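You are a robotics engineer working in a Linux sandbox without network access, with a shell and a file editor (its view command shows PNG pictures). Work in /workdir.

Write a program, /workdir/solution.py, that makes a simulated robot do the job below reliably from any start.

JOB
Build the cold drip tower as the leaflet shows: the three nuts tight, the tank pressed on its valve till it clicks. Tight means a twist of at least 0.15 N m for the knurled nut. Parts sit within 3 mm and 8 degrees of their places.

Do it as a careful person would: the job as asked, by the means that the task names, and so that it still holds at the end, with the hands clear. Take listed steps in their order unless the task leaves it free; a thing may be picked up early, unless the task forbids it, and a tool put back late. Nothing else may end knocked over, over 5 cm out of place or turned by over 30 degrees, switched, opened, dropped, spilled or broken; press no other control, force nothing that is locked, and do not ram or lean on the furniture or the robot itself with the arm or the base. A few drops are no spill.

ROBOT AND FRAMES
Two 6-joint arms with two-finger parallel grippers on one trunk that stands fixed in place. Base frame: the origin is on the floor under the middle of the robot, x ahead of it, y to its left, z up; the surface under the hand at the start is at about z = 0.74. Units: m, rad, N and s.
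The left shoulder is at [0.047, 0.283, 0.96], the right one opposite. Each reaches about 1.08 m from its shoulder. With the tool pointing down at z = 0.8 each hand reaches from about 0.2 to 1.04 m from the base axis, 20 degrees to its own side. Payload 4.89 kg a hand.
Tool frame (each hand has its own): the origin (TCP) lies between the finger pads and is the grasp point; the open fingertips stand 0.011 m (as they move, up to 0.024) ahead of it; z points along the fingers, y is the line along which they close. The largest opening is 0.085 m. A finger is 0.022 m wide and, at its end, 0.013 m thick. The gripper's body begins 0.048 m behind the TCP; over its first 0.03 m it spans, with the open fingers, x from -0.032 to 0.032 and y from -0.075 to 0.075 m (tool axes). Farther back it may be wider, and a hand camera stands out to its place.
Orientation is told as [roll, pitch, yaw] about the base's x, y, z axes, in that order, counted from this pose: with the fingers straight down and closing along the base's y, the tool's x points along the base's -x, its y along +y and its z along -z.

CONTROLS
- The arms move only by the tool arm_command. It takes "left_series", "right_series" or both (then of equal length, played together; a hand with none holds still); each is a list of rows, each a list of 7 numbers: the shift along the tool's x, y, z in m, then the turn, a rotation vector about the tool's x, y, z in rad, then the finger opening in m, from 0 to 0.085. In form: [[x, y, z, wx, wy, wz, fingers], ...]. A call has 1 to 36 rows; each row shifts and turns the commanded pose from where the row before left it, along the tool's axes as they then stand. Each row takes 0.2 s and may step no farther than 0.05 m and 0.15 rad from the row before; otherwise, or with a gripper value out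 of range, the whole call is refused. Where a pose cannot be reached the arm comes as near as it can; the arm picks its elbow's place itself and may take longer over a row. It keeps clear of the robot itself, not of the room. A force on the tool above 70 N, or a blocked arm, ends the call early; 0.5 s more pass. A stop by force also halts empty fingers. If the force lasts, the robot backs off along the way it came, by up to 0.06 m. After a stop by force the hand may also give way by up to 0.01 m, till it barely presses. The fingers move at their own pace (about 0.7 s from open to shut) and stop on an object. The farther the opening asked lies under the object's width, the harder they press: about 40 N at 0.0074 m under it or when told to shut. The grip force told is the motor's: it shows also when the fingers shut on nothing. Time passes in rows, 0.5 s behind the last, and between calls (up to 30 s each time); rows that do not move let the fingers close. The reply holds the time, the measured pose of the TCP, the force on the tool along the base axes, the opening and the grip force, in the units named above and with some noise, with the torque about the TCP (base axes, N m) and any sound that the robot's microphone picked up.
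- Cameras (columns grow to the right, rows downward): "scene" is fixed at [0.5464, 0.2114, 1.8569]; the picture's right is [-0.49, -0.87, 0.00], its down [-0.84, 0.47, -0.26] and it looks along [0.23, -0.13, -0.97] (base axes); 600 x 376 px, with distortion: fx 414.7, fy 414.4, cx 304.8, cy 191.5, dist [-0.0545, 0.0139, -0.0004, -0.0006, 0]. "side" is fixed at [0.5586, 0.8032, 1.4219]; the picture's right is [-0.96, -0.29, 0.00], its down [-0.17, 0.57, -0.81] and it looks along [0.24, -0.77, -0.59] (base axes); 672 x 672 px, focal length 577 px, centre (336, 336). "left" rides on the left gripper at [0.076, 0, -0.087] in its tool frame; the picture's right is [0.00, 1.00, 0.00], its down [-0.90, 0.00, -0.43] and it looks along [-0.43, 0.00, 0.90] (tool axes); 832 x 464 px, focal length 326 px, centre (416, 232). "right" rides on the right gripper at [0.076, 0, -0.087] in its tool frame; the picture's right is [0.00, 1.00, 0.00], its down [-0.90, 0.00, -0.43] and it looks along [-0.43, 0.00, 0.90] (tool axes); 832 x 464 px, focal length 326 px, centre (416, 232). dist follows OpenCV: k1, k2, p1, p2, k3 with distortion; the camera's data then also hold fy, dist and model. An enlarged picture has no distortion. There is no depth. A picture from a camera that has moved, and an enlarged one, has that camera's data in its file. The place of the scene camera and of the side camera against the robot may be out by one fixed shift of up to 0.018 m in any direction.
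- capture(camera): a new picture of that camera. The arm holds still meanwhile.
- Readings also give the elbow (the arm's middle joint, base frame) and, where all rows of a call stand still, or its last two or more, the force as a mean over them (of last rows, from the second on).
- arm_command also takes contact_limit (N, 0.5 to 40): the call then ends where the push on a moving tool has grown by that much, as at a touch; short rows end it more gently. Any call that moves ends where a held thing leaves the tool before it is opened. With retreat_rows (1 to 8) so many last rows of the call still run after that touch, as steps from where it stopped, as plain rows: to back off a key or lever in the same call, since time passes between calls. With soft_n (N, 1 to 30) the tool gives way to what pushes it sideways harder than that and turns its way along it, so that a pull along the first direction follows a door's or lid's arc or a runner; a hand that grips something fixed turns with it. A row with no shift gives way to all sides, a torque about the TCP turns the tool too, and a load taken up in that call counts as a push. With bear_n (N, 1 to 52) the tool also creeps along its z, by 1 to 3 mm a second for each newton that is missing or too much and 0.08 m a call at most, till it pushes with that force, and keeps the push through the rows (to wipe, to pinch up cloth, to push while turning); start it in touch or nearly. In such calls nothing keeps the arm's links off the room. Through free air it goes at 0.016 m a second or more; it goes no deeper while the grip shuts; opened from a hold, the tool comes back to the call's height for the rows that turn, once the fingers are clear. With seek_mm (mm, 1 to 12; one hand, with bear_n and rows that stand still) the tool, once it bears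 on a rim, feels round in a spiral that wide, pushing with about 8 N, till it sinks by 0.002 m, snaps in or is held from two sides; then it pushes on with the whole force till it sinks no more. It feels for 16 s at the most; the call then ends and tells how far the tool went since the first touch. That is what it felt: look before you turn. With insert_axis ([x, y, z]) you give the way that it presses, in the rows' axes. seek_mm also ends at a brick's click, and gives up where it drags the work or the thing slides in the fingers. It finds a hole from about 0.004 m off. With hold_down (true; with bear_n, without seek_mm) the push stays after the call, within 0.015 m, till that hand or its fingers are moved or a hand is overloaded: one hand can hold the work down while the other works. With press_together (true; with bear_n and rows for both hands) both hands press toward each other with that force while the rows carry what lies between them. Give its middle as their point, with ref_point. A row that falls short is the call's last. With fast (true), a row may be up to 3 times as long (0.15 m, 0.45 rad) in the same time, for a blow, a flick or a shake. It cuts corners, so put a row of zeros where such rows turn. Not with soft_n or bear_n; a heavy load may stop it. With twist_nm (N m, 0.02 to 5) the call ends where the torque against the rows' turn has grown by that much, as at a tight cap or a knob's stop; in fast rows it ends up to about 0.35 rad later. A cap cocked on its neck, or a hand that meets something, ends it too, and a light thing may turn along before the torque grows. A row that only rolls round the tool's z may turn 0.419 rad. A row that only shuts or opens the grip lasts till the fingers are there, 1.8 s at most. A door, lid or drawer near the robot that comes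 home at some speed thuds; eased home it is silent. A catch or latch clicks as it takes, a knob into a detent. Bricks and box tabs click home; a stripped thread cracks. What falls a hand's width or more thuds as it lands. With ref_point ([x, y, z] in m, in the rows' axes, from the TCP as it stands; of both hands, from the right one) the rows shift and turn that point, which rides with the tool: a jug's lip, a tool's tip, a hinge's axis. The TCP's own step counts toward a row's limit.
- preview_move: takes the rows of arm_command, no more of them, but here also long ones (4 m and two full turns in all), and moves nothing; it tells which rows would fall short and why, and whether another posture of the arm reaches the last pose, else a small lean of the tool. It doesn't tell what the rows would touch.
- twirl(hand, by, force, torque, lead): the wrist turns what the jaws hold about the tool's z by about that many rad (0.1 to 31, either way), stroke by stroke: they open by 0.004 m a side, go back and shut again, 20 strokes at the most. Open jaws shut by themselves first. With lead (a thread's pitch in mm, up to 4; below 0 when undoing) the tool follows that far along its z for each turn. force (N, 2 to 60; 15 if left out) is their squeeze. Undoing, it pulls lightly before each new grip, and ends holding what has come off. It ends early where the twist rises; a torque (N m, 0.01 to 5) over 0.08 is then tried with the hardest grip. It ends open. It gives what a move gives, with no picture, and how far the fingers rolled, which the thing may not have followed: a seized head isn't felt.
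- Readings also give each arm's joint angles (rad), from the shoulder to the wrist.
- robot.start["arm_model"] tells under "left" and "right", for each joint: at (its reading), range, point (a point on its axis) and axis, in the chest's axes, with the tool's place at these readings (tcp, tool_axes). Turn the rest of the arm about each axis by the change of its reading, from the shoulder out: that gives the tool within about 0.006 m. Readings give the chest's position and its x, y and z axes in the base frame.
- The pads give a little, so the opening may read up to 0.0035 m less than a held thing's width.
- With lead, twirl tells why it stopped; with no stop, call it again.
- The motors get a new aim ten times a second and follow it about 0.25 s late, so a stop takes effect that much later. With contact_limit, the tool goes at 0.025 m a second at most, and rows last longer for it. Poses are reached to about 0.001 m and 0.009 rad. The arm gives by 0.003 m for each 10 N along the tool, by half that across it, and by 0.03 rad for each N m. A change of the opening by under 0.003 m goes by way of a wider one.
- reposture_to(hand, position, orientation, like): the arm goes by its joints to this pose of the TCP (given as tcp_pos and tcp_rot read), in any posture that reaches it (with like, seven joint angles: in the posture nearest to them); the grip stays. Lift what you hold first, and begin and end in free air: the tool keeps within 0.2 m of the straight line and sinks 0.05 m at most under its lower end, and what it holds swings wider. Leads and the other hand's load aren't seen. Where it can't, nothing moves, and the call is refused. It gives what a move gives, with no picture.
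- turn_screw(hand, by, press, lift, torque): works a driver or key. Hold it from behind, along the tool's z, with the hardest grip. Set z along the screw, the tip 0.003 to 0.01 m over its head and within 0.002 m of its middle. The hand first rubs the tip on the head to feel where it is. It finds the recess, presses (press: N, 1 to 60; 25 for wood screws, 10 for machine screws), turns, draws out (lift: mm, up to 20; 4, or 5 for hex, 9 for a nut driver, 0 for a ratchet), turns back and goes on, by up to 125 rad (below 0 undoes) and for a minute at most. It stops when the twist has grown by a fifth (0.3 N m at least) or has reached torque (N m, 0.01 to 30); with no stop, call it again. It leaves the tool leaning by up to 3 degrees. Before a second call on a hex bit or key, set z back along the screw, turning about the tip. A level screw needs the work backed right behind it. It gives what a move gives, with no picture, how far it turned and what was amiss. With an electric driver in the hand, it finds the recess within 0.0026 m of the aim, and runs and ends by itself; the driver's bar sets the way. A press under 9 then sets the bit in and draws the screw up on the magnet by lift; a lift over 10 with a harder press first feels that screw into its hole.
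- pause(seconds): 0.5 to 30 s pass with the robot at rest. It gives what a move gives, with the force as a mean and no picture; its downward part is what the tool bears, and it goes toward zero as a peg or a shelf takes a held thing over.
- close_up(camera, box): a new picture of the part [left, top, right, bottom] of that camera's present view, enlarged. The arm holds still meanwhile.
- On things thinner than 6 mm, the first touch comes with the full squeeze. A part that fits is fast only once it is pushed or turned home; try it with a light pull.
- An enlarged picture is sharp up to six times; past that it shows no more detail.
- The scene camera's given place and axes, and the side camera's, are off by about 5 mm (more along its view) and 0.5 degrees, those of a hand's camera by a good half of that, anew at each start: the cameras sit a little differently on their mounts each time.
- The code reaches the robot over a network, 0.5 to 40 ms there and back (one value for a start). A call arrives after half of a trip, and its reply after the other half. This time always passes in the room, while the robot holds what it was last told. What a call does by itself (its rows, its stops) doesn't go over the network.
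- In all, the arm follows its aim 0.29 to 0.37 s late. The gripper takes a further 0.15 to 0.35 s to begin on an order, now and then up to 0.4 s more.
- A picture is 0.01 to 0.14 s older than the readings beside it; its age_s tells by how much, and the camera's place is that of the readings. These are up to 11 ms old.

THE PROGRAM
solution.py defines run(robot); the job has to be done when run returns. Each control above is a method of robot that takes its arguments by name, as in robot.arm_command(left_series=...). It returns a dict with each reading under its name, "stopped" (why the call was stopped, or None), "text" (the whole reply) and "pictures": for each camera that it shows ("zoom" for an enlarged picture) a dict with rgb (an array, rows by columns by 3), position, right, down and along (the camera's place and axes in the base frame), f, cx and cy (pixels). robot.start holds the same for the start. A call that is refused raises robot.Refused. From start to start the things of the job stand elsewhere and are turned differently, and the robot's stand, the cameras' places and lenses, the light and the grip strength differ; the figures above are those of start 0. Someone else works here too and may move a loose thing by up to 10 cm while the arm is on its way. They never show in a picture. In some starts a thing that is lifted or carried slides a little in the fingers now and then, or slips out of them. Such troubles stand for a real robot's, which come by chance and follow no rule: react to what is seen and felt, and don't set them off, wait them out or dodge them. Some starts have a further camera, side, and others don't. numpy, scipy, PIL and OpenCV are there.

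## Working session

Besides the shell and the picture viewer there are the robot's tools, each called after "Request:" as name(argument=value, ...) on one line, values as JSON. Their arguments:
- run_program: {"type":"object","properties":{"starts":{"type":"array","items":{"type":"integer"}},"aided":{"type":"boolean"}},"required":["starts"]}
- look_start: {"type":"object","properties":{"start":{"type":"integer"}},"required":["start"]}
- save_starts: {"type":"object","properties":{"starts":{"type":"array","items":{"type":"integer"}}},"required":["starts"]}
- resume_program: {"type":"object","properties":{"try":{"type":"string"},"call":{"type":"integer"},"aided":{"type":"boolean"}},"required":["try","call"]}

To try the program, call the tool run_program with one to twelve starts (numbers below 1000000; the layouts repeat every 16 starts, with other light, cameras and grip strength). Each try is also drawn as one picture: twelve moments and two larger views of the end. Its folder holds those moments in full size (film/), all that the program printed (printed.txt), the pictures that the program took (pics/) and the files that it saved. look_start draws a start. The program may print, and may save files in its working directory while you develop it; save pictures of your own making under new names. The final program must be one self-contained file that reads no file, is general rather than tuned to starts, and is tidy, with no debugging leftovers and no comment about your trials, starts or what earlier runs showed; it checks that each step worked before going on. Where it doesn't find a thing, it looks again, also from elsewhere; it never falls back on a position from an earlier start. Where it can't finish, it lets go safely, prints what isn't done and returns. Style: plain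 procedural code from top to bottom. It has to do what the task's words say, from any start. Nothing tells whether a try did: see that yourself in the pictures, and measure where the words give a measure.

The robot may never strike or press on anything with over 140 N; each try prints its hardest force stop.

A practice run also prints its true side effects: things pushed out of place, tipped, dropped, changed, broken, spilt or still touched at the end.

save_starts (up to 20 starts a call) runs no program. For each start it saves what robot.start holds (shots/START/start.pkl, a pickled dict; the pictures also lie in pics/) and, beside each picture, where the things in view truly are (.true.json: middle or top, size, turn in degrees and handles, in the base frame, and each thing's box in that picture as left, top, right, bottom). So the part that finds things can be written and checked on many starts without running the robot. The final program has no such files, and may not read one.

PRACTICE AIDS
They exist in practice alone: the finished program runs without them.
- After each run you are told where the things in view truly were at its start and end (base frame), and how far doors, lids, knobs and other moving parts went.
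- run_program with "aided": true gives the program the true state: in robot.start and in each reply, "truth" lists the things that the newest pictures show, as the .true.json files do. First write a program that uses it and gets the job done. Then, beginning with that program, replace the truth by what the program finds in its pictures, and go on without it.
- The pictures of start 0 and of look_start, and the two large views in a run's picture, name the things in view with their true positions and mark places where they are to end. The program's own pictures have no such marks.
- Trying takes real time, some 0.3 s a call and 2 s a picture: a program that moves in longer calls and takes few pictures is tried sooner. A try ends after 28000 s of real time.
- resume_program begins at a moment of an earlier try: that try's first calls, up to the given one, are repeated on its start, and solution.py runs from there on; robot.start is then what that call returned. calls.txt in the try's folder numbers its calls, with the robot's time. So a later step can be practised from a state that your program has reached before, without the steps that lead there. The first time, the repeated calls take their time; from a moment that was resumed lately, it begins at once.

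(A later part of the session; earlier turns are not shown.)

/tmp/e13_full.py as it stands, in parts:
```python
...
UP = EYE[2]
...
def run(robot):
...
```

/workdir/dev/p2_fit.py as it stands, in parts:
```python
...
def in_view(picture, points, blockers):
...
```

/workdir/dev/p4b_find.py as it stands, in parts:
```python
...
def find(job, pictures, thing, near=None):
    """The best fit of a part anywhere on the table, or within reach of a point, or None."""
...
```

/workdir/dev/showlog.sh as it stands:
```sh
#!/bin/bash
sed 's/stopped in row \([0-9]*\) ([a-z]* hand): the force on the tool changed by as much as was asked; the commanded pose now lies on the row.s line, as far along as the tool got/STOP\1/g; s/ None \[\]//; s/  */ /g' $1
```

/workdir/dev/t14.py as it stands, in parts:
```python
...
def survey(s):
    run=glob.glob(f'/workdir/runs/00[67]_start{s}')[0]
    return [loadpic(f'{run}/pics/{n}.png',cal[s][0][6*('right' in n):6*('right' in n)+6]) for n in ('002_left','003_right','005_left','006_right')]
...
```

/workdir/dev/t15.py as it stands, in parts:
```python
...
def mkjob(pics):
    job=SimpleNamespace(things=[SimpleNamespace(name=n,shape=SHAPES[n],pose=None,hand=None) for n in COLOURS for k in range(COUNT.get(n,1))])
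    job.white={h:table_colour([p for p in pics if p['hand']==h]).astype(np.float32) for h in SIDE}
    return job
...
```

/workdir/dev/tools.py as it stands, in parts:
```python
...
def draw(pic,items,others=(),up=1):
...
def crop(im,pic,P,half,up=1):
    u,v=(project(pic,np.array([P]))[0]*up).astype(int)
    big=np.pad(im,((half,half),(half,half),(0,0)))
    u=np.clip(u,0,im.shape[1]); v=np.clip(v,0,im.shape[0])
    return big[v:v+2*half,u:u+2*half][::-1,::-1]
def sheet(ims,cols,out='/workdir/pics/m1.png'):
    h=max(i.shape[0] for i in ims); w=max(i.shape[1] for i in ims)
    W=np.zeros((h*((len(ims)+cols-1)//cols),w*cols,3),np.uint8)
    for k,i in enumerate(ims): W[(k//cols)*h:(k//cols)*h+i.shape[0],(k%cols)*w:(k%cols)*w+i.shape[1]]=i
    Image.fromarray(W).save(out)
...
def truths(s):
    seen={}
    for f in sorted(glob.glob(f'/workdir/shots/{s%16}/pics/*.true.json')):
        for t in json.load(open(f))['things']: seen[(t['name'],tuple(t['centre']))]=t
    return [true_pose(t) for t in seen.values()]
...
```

```bash
cd /workdir; cat dev/p4_look.py dev/p4b_find.py dev/p5_grasp.py
```

```text
# ---------------------------------------------------------------- taking pictures

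WIDTH, HEIGHT, FOCAL = 832, 464, 326.4


def hand_shape(gap):
    """The gripper as prisms in the tool frame, to tell what it hides."""
    y, z = gap / 2 / MM, fingertip(gap) / MM
    shape = [slab(19, 40, 1, -90, -47), disc(39, -290, -90)]
    for side in (1, -1):
        shape += [slab(12, 7.5, 1, z - 38, z + 1, (0, side * (y + 6.3))), slab(19, 17, 1, z - 62, z - 38, (0, side * (y + 14))),
                  slab(19, y / 2 + 3, 1, -70, z - 52, (0, side * (y / 2 + 10))), slab(15, 9, 1, -90, -31, (0, side * 68))]
    return shape


def picture_of(job, hand, data):
    frame = Rotation.from_matrix(np.column_stack([data['right'], data['down'], data['along']])).as_matrix()
    hands = [(hand_shape(job.reply[name + '_finger_gap']), tool_pose(job, name)) for name in SIDE]
    return {'pose': (np.array(data['position']), frame), 'f': data['f'], 'cx': data['cx'], 'cy': data['cy'], 'hand': hand,
            'mount': job.mount[hand].copy(), 'hands': hands, 'image': cv2.GaussianBlur(data['rgb'].astype(np.float32), (0, 0), 0.7)}


def capture(job, hand):
    return picture_of(job, hand, job.robot.capture(camera=hand)['pictures'][hand])


def look(job, hand, points, border=0.008):
    """An enlarged picture from a hand's camera that takes in these points and a border round them."""
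    local = placed(inverse(chain(tool_pose(job, hand), CAMERA)), points)
    size = np.array([WIDTH, HEIGHT])
    pixels = np.clip(local[:, :2] / np.maximum(local[:, 2:], 0.02) * FOCAL + size / 2, 0, size)
    box = size * np.clip(((np.ptp(pixels, axis=0) + 2 * border * FOCAL / max(local[:, 2].mean(), 0.05)) / size).max(), 1 / 6, 1)
    corner = np.clip((pixels.min(0) + pixels.max(0) - box) / 2, 0, size - box)
    reply = job.robot.close_up(camera=hand, box=[int(v) for v in (*corner, *(corner + box))])
    return picture_of(job, hand, reply['pictures']['zoom'])


def points_of(thing, pose=None):
    return placed(pose or thing.pose, shape_balls(thing.shape)[:, :3])


def viewpoints(point, elevations, distances):
    """Tool poses whose camera sees the point from all round."""
    poses = []
    for heading in np.radians(np.arange(-150, 151, 12)):
        for elevation in np.radians(elevations):
            sight = np.array([np.cos(heading) * np.cos(elevation), np.sin(heading) * np.cos(elevation), -np.sin(elevation)])
            for aside in (0.3, 0.6):
                frame = tool_frame(heading, np.pi / 2 - elevation - aside)
                poses += [(point - sight * distance - frame @ CAMERA[0], frame) for distance in distances]
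    return poses


def watch(job, hand, point, elevations, distances, wish, skip=(), other=None):
    """Brings a hand's camera to where it sees the point freely. wish rates the directions from which it may look."""
    other = other or arm_now(job, OTHER[hand])
    poses = [job.aim[hand]] + viewpoints(point, elevations, distances)
    postures = postures_of(hand, poses)
    room, spare = clearance(job, hand, postures, hand_balls(OPEN), other=other)
    cameras = [chain(pose, CAMERA) for pose in poses]
    back = np.array([camera[0] for camera in cameras]) - point
    ray = point + unit(back)[:, None] * np.linspace(0.025, 0.25, 16)[:, None]
    free = np.minimum(room_distance(job, ray, skip).min(1),
                      (cdist(ray.reshape(-1, 3), other[0]) - other[1]).min(1).reshape(len(ray), -1).min(1))
    cost = 2 * np.clip(1 - free / 0.012, 0, 2) - wish(unit(back)) + np.linalg.norm(back, axis=1) + 0.3 * np.clip(1 - room / 0.05, 0, 1)
    cost += 0.5 * travel_length(postures - postures[0]) + 0.25 * (np.arange(len(poses)) > 0)
    cost[(room < 0.022) | (spare < 0.005)] = np.inf
    local = placed(inverse(cameras[0]), point)
    elevation = np.degrees(np.arcsin(unit(back[0])[2]))
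    if (np.abs(local[:2]) > np.array([0.4, 0.38]) * local[2]).any() or not min(elevations) - 6 < elevation < max(elevations) + 8 \
            or not 0.8 * min(distances) < local[2] < 1.15 * max(distances):
        cost[0] = np.inf
    job.gap[hand] = OPEN
    for k in np.argsort(cost)[:3]:
        if np.isfinite(cost[k]) and (k == 0 or travel(job, hand, poses[k])):
            return True
    return False


# ---------------------------------------------------------------- finding the parts

# the prisms of a part that show its colour, and that colour against the table's: log red/green, log blue/green, log brightness
COLOURS = {
    'base': ([0], (-0.17, -0.11, -0.25)),
    'dark deck': ([0], (0.35, -0.27, -0.7)),
    'pale deck': ([0], (0.22, -0.42, -0.2)),
    'dark leg': ([0], (0.4, -0.35, -1.3)),
    'pale leg': ([0], (0.26, -0.5, -0.55)),
    'cup': ([0], (0.53, -1.1, -1.05)),
    'carafe': ([2], (-0.6, -0.8, -0.7)),
    'tank': ([1], (-0.33, 0.22, -0.75)),
    'lid': ([1], (0.36, -0.29, -0.85)),
    'valve': ([2, 3], (0.23, -0.95, -0.5)),
    'nut': ([1], (0.24, -0.9, -0.45)),
    'plate': ([1], (0, 0, 0.4)),
    'sieve': ([0, 2], (0, 0, -0.1)),
}
TRAY_COLOUR = (-0.14, 0.17, -0.55)
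CELL = 0.004
GRID = np.stack(np.meshgrid(np.arange(0.58, 1.2, CELL), np.arange(-0.62, 0.62, CELL), TABLE, indexing='ij'), -1)[:, :, 0]


def log_colours(rgb):
    red, green, blue = np.moveaxis(np.log(rgb + 6), -1, 0)
    return np.stack([red - green, blue - green, green], -1)


def table_colour(pictures):
    """The colour that a camera gives the table, which is the brightest large thing in its wide pictures."""
    points = GRID[:100:4, ::4].reshape(-1, 3)
    colours = np.vstack([log_colours(sample(p['image'], project(p, points[in_view(p, points, [])])[None])[0]) for p in pictures])
    return np.median(colours[colours[:, 2] > np.percentile(colours[:, 2], 60)], 0)


def likeness(job, picture, colour, brightness_spread=0.8):
    """How well each pixel matches a colour, from 0 to 1."""
    if 'colours' not in picture:
        picture['colours'] = log_colours(picture['image']) - job.white[picture['hand']]
    spread = 0.045 + 0.16 * np.hypot(colour[0], colour[1])
    off = (picture['colours'] - np.float32(colour)) / np.float32([spread, spread, brightness_spread])
    return np.exp(-0.5 * (off ** 2).sum(2))


def roughness(picture):
    light = np.log(picture['image'][..., 1] + 10)
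    return np.clip(cv2.GaussianBlur(np.abs(light - cv2.GaussianBlur(light, (0, 0), 2)), (0, 0), 1.5) / 0.03, 0, 1)


def uncovered(picture, blockers):
    """1 for the pixels on which none of the blockers shows, else 0."""
    mask = np.ones(picture['image'].shape[:2], np.uint8)
    for shape, pose in blockers + picture['hands']:
        for prism in shape:
            points = placed(pose, [(x, y, z) for x, y in perimeter(prism)[::4] for z in prism[6:]])
            points = points[placed(inverse(camera_of(picture)), points)[:, 2] > 0.02]
            if prism[0] != HOLE and len(points) > 2:
                cv2.fillConvexPoly(mask, cv2.convexHull(project(picture, points).astype(np.int32)), 0)
    return cv2.erode(mask, np.ones((5, 5), np.uint8)).astype(np.float32)


def mean_over_views(pictures, maps, masks, points):
    """For each row of points: the mean of the maps at its uncovered pixels, and in how many pictures' worth it is uncovered."""
    total, count = 0, 0
    for picture, values, mask in zip(pictures, maps, masks):
        pixels = project(picture, points)
        both = np.vstack([cv2.remap(np.dstack([values * mask, mask]), part[..., 0], part[..., 1], cv2.INTER_LINEAR)
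                          for part in np.array_split(pixels, 1 + len(pixels) // 30000)]).mean(1)
        total, count = total + both[:, 0], count + both[:, 1]
    return total / (count + 0.25), count


def blockers_of(job, but=()):
    return [(thing.shape, thing.pose) for thing in job.things if thing.pose is not None and all(thing is not other for other in but)]


def resting_poses(name):
    """The poses in which a part can stand on the table or on a tray, relative to its spot on the table."""
    yaws = np.radians(np.arange(0, 360, 12)) if GRIPS[name][3] == 1 else [0]
    return [upright(0, 0, z, yaw) for z in ((0.003, 0.021) if 'deck' in name else (0.002,)) for yaw in yaws]


def candidates(job, pictures, thing, rests, spots):
    """The poses in which the part's colour points fall best on its colour, with their scores, the best first."""
    prisms, colour = COLOURS[thing.name]
    points = []
    for prism in (thing.shape[k] for k in prisms):
        rim = outline(prism)[0]
        rim = rim[np.linspace(0, len(rim), 24 // len(prisms), endpoint=False).astype(int)] - prism[1:3]
        inset = 1 if thing.name == 'carafe' else max(0.7, 1 - 0.006 / prism[3])
        points.append(np.column_stack([rim * inset + prism[1:3], np.resize(np.linspace(*prism[6:], 7)[1:6], len(rim))]))
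    points = np.vstack(points)
    maps = [likeness(job, picture, colour, 0.2 if thing.name == 'plate' else 0.8) for picture in pictures]
    if thing.name == 'sieve':
        maps = [values * roughness(picture) for values, picture in zip(maps, pictures)]
    masks = [uncovered(picture, blockers_of(job, [thing])) for picture in pictures]
    middle, reach = points.mean(0), np.ptp(points[:, :2], axis=0).max() / 2
    around = np.vstack([placed(rest, points - middle * [1, 1, 0])[k % 3::3] for k, rest in enumerate(rests[::1 + len(rests) // 3])])
    rough = mean_over_views(pictures, maps, masks, spots[:, None] + around)[0]
    spots = spots[np.argsort(-rough)[:600]]
    rests = [shifted(rest, -(rest[1] @ middle) * [1, 1, 0]) for rest in rests]
    scores = np.array([mean_over_views(pictures, maps, masks, spots[:, None] + placed(rest, points))[0] for rest in rests])
    found = []
    for k, spot in zip(*np.unravel_index(np.argsort(-scores, axis=None)[:3000], scores.shape)):
        if len(found) < 8 and scores[k, spot] > 0.15 and all(
                np.linalg.norm(spots[spot] - spots[other]) > max(reach, 0.015) or np.trace(rests[k][1].T @ rests[j][1]) < 2.4
                for j, other in found):
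            found.append((k, spot))
    return [(scores[k, spot], shifted(rests[k], spots[spot])) for k, spot in found]


def find(job, pictures, thing, near=None):
    """The best fit of a part anywhere on the table, or within reach of a point, or None."""
    spots = GRID.reshape(-1, 3)
    spots = spots[room_distance(job, spots + 0.015 * UP, [thing]) > 0.004]
    if near is not None:
        spots = spots[np.linalg.norm((spots - near)[:, :2], axis=1) < 0.2]
    best, others = None, blockers_of(job, [thing])
    spread = [3 * MM, 3 * MM, 2.5 * MM, 0.02, 0.02, 0.07 * (GRIPS[thing.name][3] == 1)]
    for score, pose in candidates(job, pictures, thing, resting_poses(thing.name), spots):
        if best is None or score > 0.8 * best.score:
            found = fit(pictures, thing.shape, pose, spread, others)
            found.score = score
            if found.quality > 0.3 and (best is None or found.quality * score > best.quality * best.score):
                best = found
    return best


# ---------------------------------------------------------------- choosing how to hold a part

# the width between the fingers (for a deck: where the inner finger bears), the height of the pads' lowest corner,
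# the tilts of the tool that suit the part, and in how many turns the part fits its place
GRIPS = {
    'base': (70.5, 20.8, (0, 12, 25, 40), 1),
    'carafe': (57.5, 45, (0, 15, 30, 45), 24),
    'dark leg': (10, 101, (0, 15, 30, 45), 4),
    'dark deck': (20.9, 1, (0, 15, 30, 45), 1),
    'cup': (46, 52, (0, 15, 30, 38, 45), 24),
    'sieve': (12, 46, (0, 15, 30, 45), 24),
    'plate': (14, 10, (0, 15, 30, 45), 24),
    'pale leg': (20, 58, (0, 15, 30, 45), 4),
    'pale deck': (6.8, 5.5, (45,), 1),
    'nut': (24, 6, (0, 15, 30, 45), 24),
    'valve': (32, 19.5, (0, 15, 30, 45), 24),
    'tank': (58, 45, (0, 15, 30, 45), 24),
    'lid': (14, 10.5, (0, 15, 30, 45), 24),
}
DECK_EDGES = (73.1, 69, 38.9, 69)


def tool_frame(heading, tilt):
    return turn(UP * heading) @ turn([0, -tilt, 0]) @ FINGERS_DOWN


def grasp_option(at, heading, tilt, low, width, slack, shift=0.0):
    """A way to hold a part: the tool's pose in the part's frame, the width held, and the opening to come down with."""
    frame = tool_frame(heading, tilt)
    middle = np.array([at[0], at[1], low + 0.011 * (np.cos(tilt) + abs(np.sin(tilt)))])
    return SimpleNamespace(pose=(middle - (fingertip(width) - 0.011) * frame[:, 2] + shift, frame),
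                           tilt=tilt, width=width, opening=min(width + 2 * slack, OPEN))


def grasp_options(thing):
    """Round parts are held across their middle; a deck is held between its middle hole and an edge."""
    width, low, tilts, _ = GRIPS[thing.name]
    tilts, options = np.radians(sorted(set(tilts) | {-tilt for tilt in tilts})), []
    for tilt in tilts:
        if 'deck' in thing.name:
            slack, shift = (2, 0.5) if thing.name == 'pale deck' else (5, 0)
            for quarter, edge in enumerate(DECK_EDGES):
                way = turn(UP * quarter * np.pi / 2)[:, 1] * MM
                options += [grasp_option(way * (edge + width) / 2, quarter * np.pi / 2 + flip, tilt, low * MM,
                                         (edge - width) * MM, slack * MM, way * shift) for flip in (0, np.pi)]
        else:
            count = 4 if thing.name == 'dark leg' else 24
            options += [grasp_option((0, 0), heading, tilt, low * MM, width * MM, (5 if thing.name == 'base' else 9) * MM)
                        for heading in np.arange(count) * 2 * np.pi / count]
    return options


def hover_height(thing):
    """How far over its grasp the open hand is well clear of the part."""
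    return max(bounds(thing.shape)[7] - GRIPS[thing.name][1] * MM + 0.02, 0.045)


def pose_costs(job, hand, poses, opening, rise, skip, least=1.5 * MM):
    """How awkward each tool pose is, together with the way straight up from it; infinite where it can't be done."""
    postures = postures_of(hand, [shifted(pose, UP * rise * k) for pose in poses for k in (0, 0.5, 1)])
    centres, radii, spare = body_balls(hand, postures, hand_balls(opening))
    spare = spare.reshape(-1, 3).min(1)
    costs, good = np.full(len(poses), np.inf), spare > 0.002
    if good.any():
        room = (room_distance(job, centres[np.repeat(good, 3)], skip) - radii).reshape(good.sum(), 3, -1)
        crowding = (np.clip(1 - room / 0.025, 0, 1) ** 2).max(1) @ np.where(radii > 0.008, 1.0, 0.03)
        cost = crowding + np.clip(1 - spare[good] / 0.035, 0, 1) + 0.1 * np.abs(postures[::3, 6][good])
        costs[good] = np.where((room - np.where(radii > 0.008, 4 * MM, 0)).min((1, 2)) > least, cost, np.inf)
    return costs


def best_placing(job, hand, thing, grasp, width, place):
    """The cost and the pose of the best of a part's turns at its place, when held with this tool pose."""
    poses = [chain(place.pose, upright(0, 0, 0, 2 * np.pi * k / place.turns)) for k in range(place.turns)]
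    tools = [chain(pose, grasp) for pose in poses]
    costs = pose_costs(job, hand, tools, min(width + 0.008, OPEN), max(place.depth + 0.012, 0.03), [thing] + place.skip, -0.5 * MM)
    costs[[lean_of((None, -frame)) > place.tilt + 0.1 for _, frame in tools]] = np.inf
    return costs.min(), poses[costs.argmin()]


def choose_grasp(job, thing, place, hands=('left', 'right')):
    """The hand and the grasp that suit both the part where it is and its place, or None."""
    options, best = grasp_options(thing), (np.inf, None)
    skip = [] if thing.name == 'base' else [thing]
    for hand in hands:
        costs = np.full(len(options), np.inf)
        for opening in {option.opening for option in options}:
            same = [k for k, option in enumerate(options) if option.opening == opening]
            poses = [chain(thing.pose, options[k].pose) for k in same]
            costs[same] = pose_costs(job, hand, poses, opening, hover_height(thing), skip, -0.5 * MM)
        costs += [abs(option.tilt) + 0.1 * (option.tilt < 0) for option in options]
        tried = set()
        for k in np.argsort(costs):
            if costs[k] >= best[0] or (place.turns == 24 and options[k].tilt in tried):
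                continue
            tried.add(options[k].tilt)
            total = costs[k] + best_placing(job, hand, thing, options[k].pose, options[k].width, place)[0]
            if total < best[0]:
                best = total, (hand, options[k])
    return best[1]
```

```bash
cd /workdir; cat dev/t14.py dev/t15.py dev/t8.py dev/tools.py; cat dev/e9.py dev/lib2.py
```

```text
exec(open('/workdir/dev/t8.py').read().split("if __name__")[0])
np.set_printoptions(precision=2,suppress=True,linewidth=200)
cal=pickle.load(open('/workdir/dev/cal2.pkl','rb'))
def survey(s):
    run=glob.glob(f'/workdir/runs/00[67]_start{s}')[0]
    return [loadpic(f'{run}/pics/{n}.png',cal[s][0][6*('right' in n):6*('right' in n)+6]) for n in ('002_left','003_right','005_left','006_right')]
def feat(rgb):
    l=np.log(rgb+6); return np.stack([l[...,0]-l[...,1],l[...,2]-l[...,1],l[...,1]],-1)
def ring(r,z,n=8): return [(r*np.cos(a),r*np.sin(a),z) for a in np.arange(n)*2*np.pi/n]
PTS={'base':[(x,y,20) for x in (-62,-40,40,62) for y in (-40,10,40,70)],'carafe':ring(28,60),'dark leg':[(0,0,z) for z in (15,40,65,90)],'pale leg':[(0,0,z) for z in (15,35,55,75)],
'dark deck':[(x,y,10) for x in (-58,-35,35,58) for y in (0,30,62)],'pale deck':[(x,y,10) for x in (-58,-35,35,58) for y in (0,30,62)],'cup':ring(8,50,4),'sieve':ring(11,3),'plate':ring(17,8),'nut':ring(7,12),'valve':ring(9,27),'tank':ring(10,50,4),'lid':ring(20,8)}
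if __name__=='__main__':
  S={};W=[]
  for s in range(16):
    T=truths(s); others=[(SHAPES[n],p) for n,p in T]
    g=np.stack(np.meshgrid(np.arange(0.62,1.2,0.02),np.arange(-0.56,0.5,0.02),[0.74]),-1).reshape(-1,3); g=g[(g[:,0]<1.0)|(g[:,1]<0.05)]
    for p in survey(s):
        v=feat(sample(p['image'],project(p,g[in_view(p,g,p['hands'])])[None])[0]); w=np.median(v[v[:,2]>np.percentile(v[:,2],60)],0); W.append(w)
        d=v-w; S.setdefault('tray',[]).append(d[(d[:,1]>0.12)&(d[:,2]<-0.3)]); S.setdefault('table',[]).append(d[(np.abs(d[:,1])<0.1)&(np.abs(d[:,0])<0.1)])
        for n,pose in T:
            P=placed(pose,np.array(PTS[n])*MM); ok=in_view(p,P,p['hands']+[o for o in others if o[1] is not pose])
            if ok.any(): S.setdefault(n,[]).append(feat(sample(p['image'],project(p,P[ok])[None])[0])-w)
  W=np.array(W); print('white',W.mean(0),W.std(0),np.std(W[0::4]-W[2::4],0),np.std(W[1::4]-W[3::4],0))
  for n,v in S.items():
    v=np.vstack(v); print(f'{n:10s}',len(v),*[np.percentile(v[:,k],[5,25,50,75,95]) for k in range(3)])
exec(open('/workdir/dev/t14.py').read().split("if __name__=='__main__':\n  S=")[0])
COUNT={'nut':3,'dark leg':3,'pale leg':3}
def mkjob(pics):
    job=SimpleNamespace(things=[SimpleNamespace(name=n,shape=SHAPES[n],pose=None,hand=None) for n in COLOURS for k in range(COUNT.get(n,1))])
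    job.white={h:table_colour([p for p in pics if p['hand']==h]).astype(np.float32) for h in SIDE}
    return job
if __name__=='__main__':
  out={}
  for s in map(int,sys.argv[1:]):
    pics=survey(s); job=mkjob(pics); T=truths(s); row=[]; t0=time.process_time()
    for t in job.things:
        f=find(job,pics,t)
        if f is None: row.append(t.name+' NONE'); continue
        t.pose=f.pose; c=[p for n,p in T if n==t.name]
        e=min([np.linalg.norm(p[0]-f.pose[0]) for p in c]+[1])*1000
        row.append('%s %.0f/%.0f%s'%(''.join(w[0] for w in t.name.split()) if ' ' in t.name else t.name[:4],f.score*100,f.quality*100,'' if e<2.5 else ('(%.0f)'%e if e<20 else '?')))
    print(s,'%.0fs'%(time.process_time()-t0),*row); out[s]=[(t.name,t.pose) for t in job.things]
    pickle.dump(out[s],open(f'/tmp/found{s}.pkl','wb'))
exec(open('/workdir/dev/tools.py').read())
import time
np.set_printoptions(precision=1,suppress=True,linewidth=200)
cal=pickle.load(open('/workdir/dev/cal.pkl','rb'))
MS=np.array([3,3,4,5,5,5])*MM
PADS=[slab(0.01,2.68,0.005,-26.2,8.2,(10.8,47.53*sd),GLASS) for sd in (1,-1)]
def padfit(p):
    tool=chain(p['pose'],inverse(CAMERA))
    f=fit([dict(p,hands=[])],PADS,tool,[3*MM,3*MM,4*MM,5e-3,5e-3,5e-3],axes=camera_of(p)[1],pivot=camera_of(p)[0]); f.pose=tool
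    return f
def calib(pics,items,others,pads=()):
    fits=[]
    for n,pose in items:
        rnd=n not in('base','dark deck','pale deck','dark leg')
        F=None
        for p in pics:
            f=fit([p],SHAPES[n],pose,[4*MM,4*MM,4*MM,0.01,0.01,0 if rnd else 0.012],[o for o in others if o[1] is not pose])
            if f.quality>0.45:
                if F is None: F=f; F.pose=pose
                else: F.marks+=f.marks
        if F: fits.append(F)
    m=adjust(fits+list(pads),[[0.01,0.01,0.2*MM,0.002,0.002,0.03]]*len(fits)+[np.zeros(6)]*len(pads),MS)
    return np.r_[m['left'],m['right']],fits
def effect(d):
    out=[]
    for m in d.reshape(2,6):
        P=np.array([[0,-0.04,0.12],[0,-0.05,0.3]]); out+=list(np.linalg.norm((m[:3]+np.cross(m[3:],P))*[1,1,1],axis=1)*1000)
    return np.array(out)
if __name__=='__main__':
  A=[];B=[];out={}
  for s in range(16):
    run=glob.glob(f'/workdir/runs/00[67]_start{s}')[0]; T=truths(s); others=[(SHAPES[n],p) for n,p in T]
    sv=[loadpic(f'{run}/pics/{n}.png') for n in ('002_left','003_right','005_left','006_right')]
    zs=[loadpic(f,hand='left' if k<3 else 'right') for k,f in enumerate(sorted(glob.glob(run+'/pics/*zoom.png')))]
    pads=[padfit(p) for p in sv]
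    a,fa=calib(sv,[t for t in T if t[0] in('base','dark deck','pale deck','dark leg') and not(s==10 and t[0]=='pale deck')],others,pads)
    b,fb=calib(zs,[t for t in T if t[0]=='base'],others,pads)
    c,_=calib([],[],[],pads)
    print(s,'survey-zoom',effect(a-b),'pads-zoom',effect(c-b),np.round([f.quality*10 for f in pads],0),(fb[0].pose[0]-[t for t in T if t[0]=='base'][0][1][0])*1000); A.append(a); B.append(b); out[s]=b,fb[0].pose
  for X in (A,B): print(np.mean(X,0)*1000,np.std(X,0)*1000)
  pickle.dump(out,open('/workdir/dev/cal2.pkl','wb'))
import sys,json,glob,pickle,os
from PIL import Image
for f in sorted(glob.glob('/workdir/dev/p[0-5]*_*.py')): exec(open(f).read())
def loadpic(png,mount=None,hand=None):
    d=json.load(open(png[:-4]+'.json')); rgb=np.array(Image.open(png).convert('RGB'))
    R=Rotation.from_matrix(np.array([d['right'],d['down'],d['along']]).T).as_matrix()
    return dict(pose=(np.array(d['position']),R),f=d['f'],cx=d['cx'],cy=d['cy'],mount=np.zeros(6) if mount is None else mount,rgb=rgb,image=cv2.GaussianBlur(rgb.astype(np.float32),(0,0),0.7),hands=[(hand_shape(OPEN),chain((np.array(d['position']),R),inverse(CAMERA)))],hand=hand or ('left' if 'left' in png else 'right'))
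def draw(pic,items,others=(),up=1):
    im=(255*(pic['rgb']/255.)**0.7).astype(np.uint8)
    im=cv2.resize(im,None,fx=up,fy=up,interpolation=cv2.INTER_CUBIC)
    for k,(shape,pose) in enumerate(items):
        pts=visible_edges(pic,shape,pose,list(others)+[it for j,it in enumerate(items) if j!=k])[0]
        if len(pts)==0: continue
        for u,v in (project(pic,placed(pose,pts))+0.5)*up-0.5:
            cv2.circle(im,(int(u*16),int(v*16)),14,[(0,255,255),(255,0,255),(0,255,0)][k%3],-1,cv2.LINE_AA,4)
    return im
def crop(im,pic,P,half,up=1):
    u,v=(project(pic,np.array([P]))[0]*up).astype(int)
    big=np.pad(im,((half,half),(half,half),(0,0)))
    u=np.clip(u,0,im.shape[1]); v=np.clip(v,0,im.shape[0])
    return big[v:v+2*half,u:u+2*half][::-1,::-1]
def sheet(ims,cols,out='/workdir/pics/m1.png'):
    h=max(i.shape[0] for i in ims); w=max(i.shape[1] for i in ims)
    W=np.zeros((h*((len(ims)+cols-1)//cols),w*cols,3),np.uint8)
    for k,i in enumerate(ims): W[(k//cols)*h:(k//cols)*h+i.shape[0],(k%cols)*w:(k%cols)*w+i.shape[1]]=i
    Image.fromarray(W).save(out)
NAMES={'tower base':'base','coffee carafe':'carafe','filter cup':'cup','filter sieve':'sieve','shower plate':'plate','drip valve':'valve','tank lid':'lid','knurled nut':'nut'}
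def true_pose(t):
    n=NAMES.get(t['name'],t['name']); yaw=np.radians(t['yaw'])
    off={'base':15.5,'dark deck':17.1,'pale deck':17.1}.get(n,0)*MM
    p=np.array([t['centre'][0],t['centre'][1],t['foot_top_z'][0]])-turn(UP*yaw)@[0,off,0]
    return n,(p,turn(UP*yaw))
def truths(s):
    seen={}
    for f in sorted(glob.glob(f'/workdir/shots/{s%16}/pics/*.true.json')):
        for t in json.load(open(f))['things']: seen[(t['name'],tuple(t['centre']))]=t
    return [true_pose(t) for t in seen.values()]
def refine_shape(name,groups,params,iters=4):
    """groups: list of (pics,pose); params: list of lists of (prism,field) that change together"""
    shape=[list(p) for p in SHAPES[name]]; poses=[g[1] for g in groups]
    for it in range(iters):
        A=[];b=[];w=[]; n=len(params); G=len(groups)
        for gi,(pics,_) in enumerate(groups):
            pose=poses[gi]
            for pic in pics:
                eye=camera_of(pic)[0]; le=placed(inverse(pose),eye)
                pts,tan=model_edges(shape,le); own=np.concatenate([[k]*len(model_edges([p],le)[0]) for k,p in enumerate(shape)])
                seen=in_view(pic,placed(pose,pts),[(shape,pose)]+pic['hands'])
                if seen.sum()<5: continue
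                pts,tan,own=pts[seen],tan[seen],own[seen]
                width=[0.9,0.6,0.35,0.25,0.25,0.25][it]*MM
                P,N,S=edge_profiles(pic,(pts,tan),pose,3*width); off,wt=edge_offsets(S,3*width,width)
                J=np.zeros((len(P),n+4*G)); Nl=N@pose[1]
                for k,grp in enumerate(params):
                    for (pi,fld) in grp:
                        m=own==pi; pr=shape[pi]
                        if fld=='r':
                            flat=np.abs(tan[:,2])<0.5
                            out=np.where(flat[:,None],np.cross(tan,UP),unit((pts-[pr[1],pr[2],0])*[1,1,0]))
                            J[m,k]+=(out*Nl).sum(1)[m]
                        elif fld in('z0','z1'):
                            z=pr[6 if fld=='z0' else 7]; J[m&(np.abs(pts[:,2]-z)<1e-6),k]+=Nl[m&(np.abs(pts[:,2]-z)<1e-6),2]
                        elif fld=='x': J[m,k]+=Nl[m,0]*np.sign(pr[1])
                        elif fld=='y': J[m,k]+=Nl[m,1]
                J[:,n+4*gi:n+4*gi+3]=N; J[:,n+4*gi+3]=np.cross(P-pose[0],N)[:,2]
                A.append(J); b.append(off); w.append(wt)
        A=np.vstack(A); b=np.concatenate(b); w=np.concatenate(w)
        reg=np.diag([0.3]*n+[0.01,0.01,0.3,1e-5]*G)
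        d=np.linalg.solve((A.T*w)@A+reg,(A.T*w)@b)
        for k,grp in enumerate(params):
            for pi,fld in grp:
                pr=shape[pi]
                if fld=='r': pr[3]+=d[k];pr[4]+=d[k];pr[5]=max(pr[5]+d[k],0.0002) if pr[5]>0.001 else pr[5]
                elif fld=='x': pr[1]+=d[k]*np.sign(pr[1])
                else: pr[{'y':2,'z0':6,'z1':7}[fld]]+=d[k]
        for gi in range(G):
            e=d[n+4*gi:n+4*gi+4]; poses[gi]=(poses[gi][0]+e[:3],turn(UP*e[3])@poses[gi][1])
    print(name,'pose',np.round(poses[0][0],4))
    for p in shape: print('   ',p[0],np.round(np.array(p[1:])*1000,2))
    return shape,poses

def loadrec(run,k):
    r=pickle.load(open(f'/workdir/runs/{run}/rec{k:02d}.pkl','rb'))
    for p in r['pics']: p['rgb']=p['image']; p['image']=p['image'].astype(np.float32)
    return r
def show(p): return (255*(p['rgb']/255.)**0.7).astype(np.uint8)[::-1,::-1]
PARK={h:(np.array([0.52,0.36*s,1.05]),tool(0,0)) for h,s in SIDE.items()}
def pick(job,thing,place,hands=('left','right')):
    c=choose_grasp(job,thing,place,hands)
    if c is None: raise RuntimeError('no grasp '+thing.name)
    h,o=c; log('=====',thing.name,h,'tilt',round(np.degrees(o.tilt)),'w',o.width)
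    if np.linalg.norm(job.aim[OTHER[h]][0]-PARK[OTHER[h]][0])>0.01: go(job,OTHER[h],PARK[OTHER[h]],'park')
    job.gap[h]=o.opening
    for k in range(3):
        g=chain(thing.pose,o.pose); go(job,h,shifted(g,UP*hover_height(thing)),'hover')
        p=tell(job,thing.name,(h,),near=thing.pose[0]) if not getattr(thing,'blind',0) else None
        if p is None: break
        d=np.linalg.norm(p[0]-thing.pose[0]); thing.pose=(p[0],p[1] if GRIPS[thing.name][3]<24 else thing.pose[1])
        if d<0.005: break
    g=chain(thing.pose,o.pose)
    straight(job,h,shifted(g,UP*0.008),stride=0.012,rest=1); settle(job,h,shifted(g,UP*0.008))
    straight(job,h,shifted(job.aim[h],-UP*0.008),stride=0.002,contact_limit=3); log('  at',np.round((tool_pose(job,h)[0]-g[0])*1000,1))
    grip(job,h,o.width-0.011); brief(job,h,'grip')
    now=tool_pose(job,h); thing.grasp=chain(inverse(now),thing.pose)
    thing.grasp[0][1]+=inverse(o.pose)[0][1]-thing.grasp[0][1]
    thing.hand=h; thing.width=o.width
    straight(job,h,shifted(job.aim[h],UP*0.02),stride=0.005)
    return h
def carry(job,h,thing,place,off=(0,0,0)):
    _,pose=best_placing(job,h,thing,inverse(thing.grasp),thing.width,place)
    g=chain(shifted(pose,np.array(off)*MM),inverse(thing.grasp))
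    go(job,h,shifted(g,UP*(place.depth+0.012)),'over')
    a=shifted(g,UP*(place.depth+0.003))
    straight(job,h,a,stride=0.005,rest=1); settle(job,h,a,thing.grasp[0])
    return pose,g
def lower(job,h,thing,place,pose,lim=6):
    straight(job,h,shifted(job.aim[h],-UP*(place.depth+0.007)),stride=0.002,contact_limit=lim); brief(job,h,'lower')
    log('  >>> off by',np.round((thing.pose[0]-pose[0])*1000,1))
def release(job,h,thing,pose):
    thing.hand=None; thing.pose=pose
    grip(job,h,thing.width+0.008); straight(job,h,shifted(job.aim[h],UP*min(0.06,hover_height(thing))),stride=0.008,rest=1)
    return tell(job,thing.name,(h,),near=pose[0])
def spot(base,x,y,z,depth,turns=24,tilt=1,skip=()):
    return SimpleNamespace(pose=chain(base.pose,upright(x*MM,y*MM,z*MM)),depth=depth*MM,turns=turns,tilt=tilt,skip=list(skip))
def fitin(job,thing,place,lim=6,off=(0,0,0)):
    h=pick(job,thing,place); pose,g=carry(job,h,thing,place,off); lower(job,h,thing,place,pose,lim); return release(job,h,thing,pose)
def start0(robot):
    job=begin(robot)
    for n,p in (('nut',(0.7024,0.0579)),('nut',(0.6176,0.1946)),('tank',(0.6873,-0.1169))):
        job.things.append(SimpleNamespace(name=n,shape=SHAPES[n],pose=upright(*p,0.74),hand=None,blind=1))
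    return job
import time
NAMES={'tower base':'base','coffee carafe':'carafe','filter cup':'cup','filter sieve':'sieve','shower plate':'plate','drip valve':'valve','tank lid':'lid','knurled nut':'nut'}
def log(*a):
    with open('log.txt','a') as f: print(*a,file=f)
def true_pose(t):
    n=NAMES.get(t['name'],t['name']); yaw=np.radians(t['yaw'])
    off={'base':15.5,'dark deck':17.1,'pale deck':17.1}.get(n,0)*MM
    p=np.array([t['centre'][0],t['centre'][1],t['foot_top_z'][0]])-turn(UP*yaw)@[0,off,0]
    return n,(p,turn(UP*yaw))
def tool(yaw,tilt): return Rotation.from_euler('xyz',[0,-tilt,yaw]).as_matrix()@FINGERS_DOWN
def begin(robot):
    job=SimpleNamespace(robot=robot,reply=robot.start,things=[],aim={},gap={},mount={h:np.zeros(6) for h in SIDE})
    for h in SIDE: job.aim[h]=tool_pose(job,h); job.gap[h]=OPEN
    for t in robot.start.get('truth',[]):
        n,p=true_pose(t); job.things.append(SimpleNamespace(name=n,shape=SHAPES[n],pose=p,hand=None))
    return job
def brief(job,h,tag=''):
    st=job.reply
    extra=[l for l in st['text'].split('\n') if not l.startswith(('left_','right_','chest','time_s','left joints','right joints'))]
    p,R=tool_pose(job,h)
    log(tag,h[0],'t',st['time_s'],st[h+'_tcp_pos'],'err',np.round((p-job.aim[h][0])*1000,1),'F',st[h+'_wrist_force'],'T',st[h+'_wrist_torque'],'gap',st[h+'_finger_gap'],st[h+'_finger_force'],extra)
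def tell(job,name,cams=('scene',),near=None):
    for c in cams:
        ts=[t for t in job.robot.capture(camera=c)['truth'] if NAMES.get(t['name'],t['name'])==name]
        if near is not None: ts=sorted([t for t in ts if np.linalg.norm(np.array(t['centre'])[:2]-near[:2])<0.15],key=lambda t:np.linalg.norm(np.array(t['centre'])-near))
        if ts:
            log('   truth',ts[0]['name'],ts[0]['centre'],ts[0]['yaw'],ts[0]['tilt'],ts[0]['foot_top_z']); return true_pose(ts[0])[1]
    log('   not seen',name)
def named(job,n): return [t for t in job.things if t.name==n]
def pinch(at,heading,tilt,low,width):
    R=tool(heading,tilt)
    c=np.array([at[0],at[1],low+0.009*np.cos(tilt)+0.011*abs(np.sin(tilt))])
    return c-(fingertip(width)-0.009)*R[:,2],R
def zoom(job,h,P,mag):
    v=placed(inverse(chain(tool_pose(job,h),CAMERA)),P); u=416+326.4*v[0]/v[2]; w=232+326.4*v[1]/v[2]
    W=832/mag; H=464/mag
    l=np.clip(u-W/2,0,832-W); t=np.clip(w-H/2,0,464-H)
    return job.robot.close_up(camera=h,box=[int(l),int(t),int(l+W),int(t+H)])
def view_pose(P,yaw,tilt,dist,off=0.25):
    R=tool(yaw,tilt)
    a=unit(R@CAMERA[1]@np.array([0,-off,1]))
    return np.array(P)-a*dist-R@CAMERA[0],R
def go(job,h,g,tag='go'):
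    ok=travel(job,h,g); brief(job,h,tag+' '+str(ok))
    if not ok: raise RuntimeError('no path')
```

```bash
cd /workdir; cat dev/e13.py; cat dev/t6.py; cat dev/sl.sh; ls runs | tail -12; ls shots/0 shots/0/pics; nproc; free -g
```

```text
import os
N=[0]
def save(job,pics,thing,target,tag,truth=None):
    N[0]+=1
    pickle.dump(dict(tag=tag,pics=[dict(p,image=p['image'].round().astype(np.uint8)) for p in pics],name=thing.name,index=[t is thing for t in job.things].index(True),things=[(t.name,t.pose,t.hand) for t in job.things],target=target,tools={h:tool_pose(job,h) for h in SIDE}),open('rec%02d.pkl'%N[0],'wb'))
def full(job,thing,place,lim=6,off=(0,0,0),seek=6,keep=False):
    h=pick(job,thing,place); o=OTHER[h]
    _,pose=best_placing(job,h,thing,inverse(thing.grasp),thing.width,place)
    g=chain(shifted(pose,np.array(off)*MM),inverse(thing.grasp))
    joint=pose[0]+UP*(place.depth+0.005)
    c,r,_=body_balls(h,postures_of(h,[shifted(g,UP*z) for z in (0,place.depth+0.03)]),hand_balls(thing.width+0.008))
    own=unit((chain(g,CAMERA)[0]-joint)*[1,1,0])
    go(job,h,shifted(g,UP*(place.depth+0.01)),'over')
    ok=watch(job,o,joint,(12,22),(0.28,0.34),lambda d:np.linalg.norm(np.cross(d,own),axis=1),other=(c.reshape(-1,3),np.tile(r,2))); brief(job,o,'watch %s'%ok)
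    pts=np.vstack([points_of(thing),pose[0]+UP*max(0,place.depth-0.03)])
    save(job,[look(job,k,pts,0.015) for k in (h,o)],thing,pose,'over'); tell(job,thing.name,(o,),near=pose[0])
    a=shifted(g,UP*(place.depth+0.003))
    straight(job,h,a,stride=0.005,rest=1); settle(job,h,a,thing.grasp[0])
    log('  start off',np.round((thing.pose[0]-pose[0])*1000,1))
    lower(job,h,thing,place,pose,lim)
    if thing.pose[0][2]-pose[0][2]>0.002 and seek:
        r=job.robot.arm_command(**{h+'_series':[[0,0,0,0,0,0,job.gap[h]]]*3},bear_n=seek,seek_mm=4,insert_axis=[float(v) for v in job.aim[h][1].T@-UP]); take_reply(job,h,r,True); brief(job,h,'seek')
        log('  >>> off by',np.round((thing.pose[0]-pose[0])*1000,1))
    if keep: return h,pose
    p=release(job,h,thing,pose); pts=points_of(thing)
    save(job,[look(job,k,pts,0.012) for k in (h,o)],thing,pose,'done')
    if p is not None and GRIPS[thing.name][3]<24: thing.pose=p
def run(robot):
    v=int(os.getcwd().split('start')[-1])//16
    job=start0(robot)
    base=named(job,'base')[0]
    e=[0,1.2,2,3][v%4]
    offs=[(e,0,0),(0,e,0),(-0.7*e,-0.7*e,0)]
    base.pose=fitin(job,base,SimpleNamespace(pose=upright(0.772,0.075,0.74,-np.pi/2),depth=0.0,turns=1,tilt=1,skip=[]),lim=12)
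    if v<4:
        for leg,at,f in zip(sorted(named(job,'pale leg'),key=lambda t:-t.pose[0][1]),POSTS,offs): full(job,leg,spot(base,*at,20,14,4),lim=8,off=f)
        full(job,named(job,'pale deck')[0],spot(base,0,0,105,22,1),lim=3,off=offs[1],seek=4)
        for nut,at,f in zip(named(job,'nut')[::2],POSTS[1:],offs):
            pl=spot(base,*at,115,12,tilt=0); h,pose=full(job,nut,pl,lim=3,off=np.array(f)*0.7,seek=0,keep=True); nut.hand=None; o=OTHER[h]
            for k in range(4):
                r=robot.twirl(hand=h,by=6.28 if k<1 else 30,lead=1.25,torque=0.2); take_reply(job,h,r,True); brief(job,h,'twirl'); log(r['stopped'],r[h+'_joint angles'])
                zoom(job,o,pose[0]+UP*0.01,6); tell(job,'nut',(o,),near=pose[0]); tell(job,'base',(o,))
                if r['stopped']: break
            job.gap[h]=0.034; release(job,h,nut,pose); save(job,[look(job,k,points_of(nut),0.012) for k in (h,o)],nut,pose,'done')
        full(job,named(job,'valve')[0],spot(base,0,0,97,18),lim=4,off=offs[0])
        tank=named(job,'tank')[0]; pl=spot(base,0,0,129,10)
        h,pose=full(job,tank,pl,lim=4,off=offs[1],keep=True,seek=0)
        for lim in (10,20,30):
            straight(job,h,shifted(job.aim[h],-UP*0.015),stride=0.001,contact_limit=lim); brief(job,h,'press'); log('  >>> off by',np.round((tank.pose[0]-pose[0])*1000,1))
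            if 'heard' in job.reply['text']: break
        release(job,h,tank,pose); save(job,[look(job,k,points_of(tank),0.012) for k in SIDE],tank,pose,'done')
        full(job,named(job,'lid')[0],spot(base,0,0,200,5),lim=4,off=offs[2])
    else:
        cup=named(job,'cup')[0]; p=fitin(job,cup,SimpleNamespace(pose=upright(0.62,-0.06,0.74),depth=0.0,turns=24,tilt=1,skip=[]))
        full(job,named(job,'carafe')[0],spot(base,0,0,20,6.5),off=offs[0])
        for leg,at,f in zip(sorted(named(job,'dark leg'),key=lambda t:-t.pose[0][1]),POSTS,offs): full(job,leg,spot(base,*at,20,14,4),lim=8,off=f)
        full(job,named(job,'dark deck')[0],spot(base,0,0,120,24,1),lim=4,off=offs[0])
        cup=named(job,'cup')[0]
        full(job,cup,spot(base,0,0,106,24),off=offs[1])
        sieve=named(job,'sieve')[0]; pl=spot(base,0,0,112,60,tilt=0,skip=[cup])
        h,pose=full(job,sieve,pl,lim=3,off=np.array(offs[2])*0.6,seek=0,keep=True)
        sieve.width=0.008; release(job,h,sieve,pose); save(job,[look(job,k,points_of(sieve),0.012) for k in SIDE],sieve,pose,'done')
        full(job,named(job,'plate')[0],spot(base,0,0,167,5),lim=4,off=offs[0])
    for h in SIDE: go(job,h,PARK[h],'park')
    print('cpu',time.process_time())
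exec(open('/workdir/solution.py').read())
import json,glob
st=pickle.load(open('/workdir/shots/0/start.pkl','rb'))
class Fake:
    Refused=ValueError
    def __init__(s): s.start=dict(st,truth=json.load(open('/workdir/shots/0/pics/000_side.true.json'))['things']); s.now=dict(s.start); s.t=0
    def arm_command(s,left_series=None,right_series=None,**k):
        for h,rows in (('left',left_series),('right',right_series)):
            if rows is None: continue
            assert 1<=len(rows)<=36
            p=np.array(s.now[h+'_tcp_pos']); R=Rotation.from_euler('xyz',s.now[h+'_tcp_rot']).as_matrix()@FINGERS_DOWN
            for r in rows:
                assert np.linalg.norm(r[:3])<=0.05 and np.linalg.norm(r[3:6])<=0.15,r
                p=p+R@r[:3]; R=R@turn(r[3:6])
            s.now=dict(s.now,text='',stopped=None); s.now[h+'_tcp_pos']=np.round(p,5).tolist(); s.now[h+'_tcp_rot']=Rotation.from_matrix(R@FINGERS_DOWN).as_euler('xyz').tolist(); s.now[h+'_finger_gap']=rows[-1][6]
            s.now['time_s']+=0.2*len(rows)+0.5
        return s.now
    def capture(s,camera): return dict(s.now,truth=[],pictures=st['pictures'])
    def close_up(s,camera,box): return dict(s.now,truth=[],pictures={'zoom':st['pictures'][camera]})
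    def twirl(s,**k): return s.now
for v in (0,64):
    os.makedirs('/tmp/f_start%d'%v,exist_ok=True); os.chdir('/tmp/f_start%d'%v); open('log.txt','w')
    _t=tell
    def tell(job,name,cams=(),near=None): return upright(0.772,0.075,0.74,-np.pi/2) if name=='base' and near is not None and abs(near[0]-0.772)<0.001 else None
    run(Fake())
#!/bin/bash
/workdir/dev/showlog.sh $1/log.txt | grep -v "^park True\|^hover True\|^over True\|^watch True\|^ at" | sed 's/ t [0-9.]* / /; s/T \[[^]]*\]//; s/err \[0. 0. 0.\]//; s/the [a-z]* tool went since the first touch/went/; s/stopped in row . ([a-z]* hand): //; s/; the commanded pose.*//' | cut -c1-230
015_start3
016_start3
017_start0
018_start16
019_start0
019_start112
019_start16
019_start32
019_start48
019_start64
019_start80
019_start96
shots/0:
pics
start.pkl

shots/0/pics:
000_left.json
000_left.png
000_left.true.json
000_right.json
000_right.png
000_right.true.json
000_scene.json
000_scene.png
000_scene.true.json
000_side.json
000_side.png
000_side.true.json
2
               total        used        free      shared  buff/cache   available
Mem:               3           0           3           0           0           3
Swap:              0           0           0
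```

View /workdir/start0/pics/000_side.png

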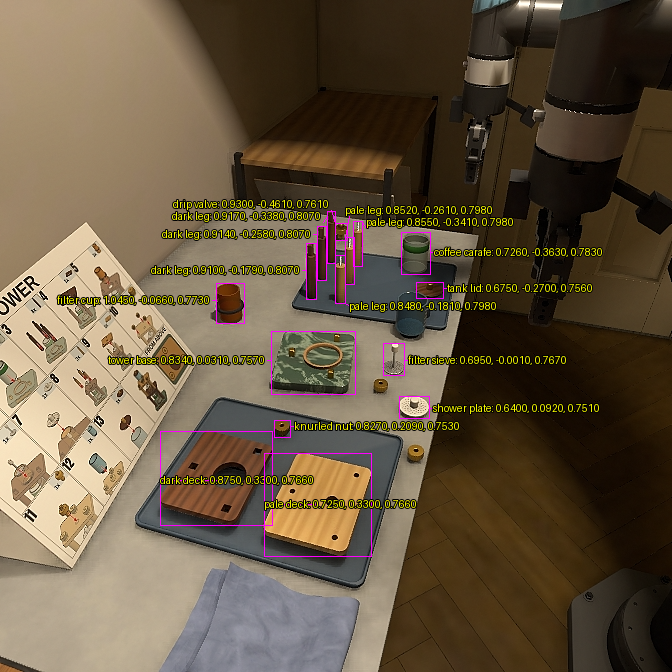

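```bash
cd /workdir; ls pics | head -50; ls runs/019_start0 runs/019_start0/film; dev/sl.sh runs/019_start0 | tail -60
```

```text
leaflet.png
m1.png
m2.png
scenes0.png
scenes1.png
runs/019_start0:
calls.txt
film
film.png
log.txt
pics
printed.txt
solution.py

runs/019_start0/film:
00_0s.png
01_0s.png
02_7s.png
03_7s.png
04_7s.png
05_12s.png
06_12s.png
07_18s.png
08_18s.png
09_18s.png
10_21s.png
11_21s.png
===== base left tilt 0 w 0.07050000000000001
 truth tower base [0.834, 0.031, 0.757] -79.0 0 [0.74, 0.774]
grip l [0.819, 0.0277, 0.778] err [-0.6 -1.1 1.6] F [-1.9, -2.1, 2.5]  gap 0.0674 33.0 []
over False l [0.7713, 0.075, 0.7899]  F [0.2, -0.2, 0.1]  gap 0.0594 0.1 ['the held thing left the tool
```

```bash
cd /workdir; python3 dev/t8.py | tail -4; cat > /tmp/a.py <<'E'
exec(open('/workdir/dev/t15.py').read().split("if __name__=='__main__':\n  out={}\n  for s in map")[0])
import cProfile,pstats
pics=survey(1); job=mkjob(pics)
def go():
    for t in job.things:
        f=find(job,pics,t)
        if f: t.pose=f.pose
cProfile.run('go()','/tmp/prof'); pstats.Stats('/tmp/prof').sort_stats('cumtime').print_stats(14)
ims=[]
for s in (0,2,3,5,6,12):
    p=[t[1] for t in truths(s) if t[0]=='carafe'][0]
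    for pic in survey(s):
        if in_view(pic,np.array([p[0]+UP*0.05]),[])[0]: ims.append(cv2.resize(crop(draw(pic,[]),pic,p[0]+UP*0.05,55),None,fx=1.5,fy=1.5))
sheet(ims[:18],6)
E
python3 /tmp/a.py | cut -c1-130 | tail -22
```

```text
14 survey-zoom [0.3 0.8 0.2 0.7] pads-zoom [0.1 0.7 0.1 0.6] [10. 10. 10. 10.] [-0.2 -0.6 -0.2]
15 survey-zoom [0.2 0.9 0.3 0.7] pads-zoom [0.1 0.4 0.2 0.6] [10. 10. 10. 10.] [-0.5  0.  -0.2]
[ 0.4  0.2 -1.7  1.8 -0.4  0.2  0.   0.5 -0.2  0.8 -0.4  0.2] [1.7 1.8 3.9 3.4 3.  3.6 2.3 1.7 3.8 1.8 2.5 2.1]
[ 0.3 -0.2 -1.7 -2.6 -0.5 -1.  -0.1  0.  -0.  -4.1  0.7 -0.1] [1.6 1.7 4.  2.9 2.8 3.5 2.4 1.6 3.8 2.9 2.9 2. ]
         1983972 function calls (1965824 primitive calls) in 36.085 seconds

   Ordered by: cumulative time
   List reduced from 259 to 14 due to restriction <14>

   ncalls  tottime  percall  cumtime  percall filename:lineno(function)
        1    0.000    0.000   38.640   38.640 {built-in method builtins.exec}
        1    0.000    0.000   38.640   38.640 <string>:1(<module>)
        1    0.001    0.001   38.640   38.640 /tmp/a.py:4(go)
       19    0.072    0.004   38.639    2.034 <string>:112(find)
       68    1.254    0.018   22.664    0.333 <string>:76(fit)
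       19    0.444    0.023   14.499    0.763 <string>:83(candidates)
      136    0.009    0.000   11.591    0.085 <string>:97(find_views)
      544    0.079    0.000   11.492    0.021 <string>:33(visible_edges)
      544    0.174    0.000    9.241    0.017 <string>:19(in_view)
      412    0.088    0.000    8.911    0.022 <string>:92(measure)
      185    0.532    0.003    8.877    0.048 <string>:62(mean_over_views)
     3856    1.145    0.000    8.576    0.002 <string>:84(hidden)
     1126    1.065    0.001    8.469    0.008 <string>:42(edge_profiles)
     8784    6.477    0.001    6.477    0.001 <string>:35(prism_distance)
```

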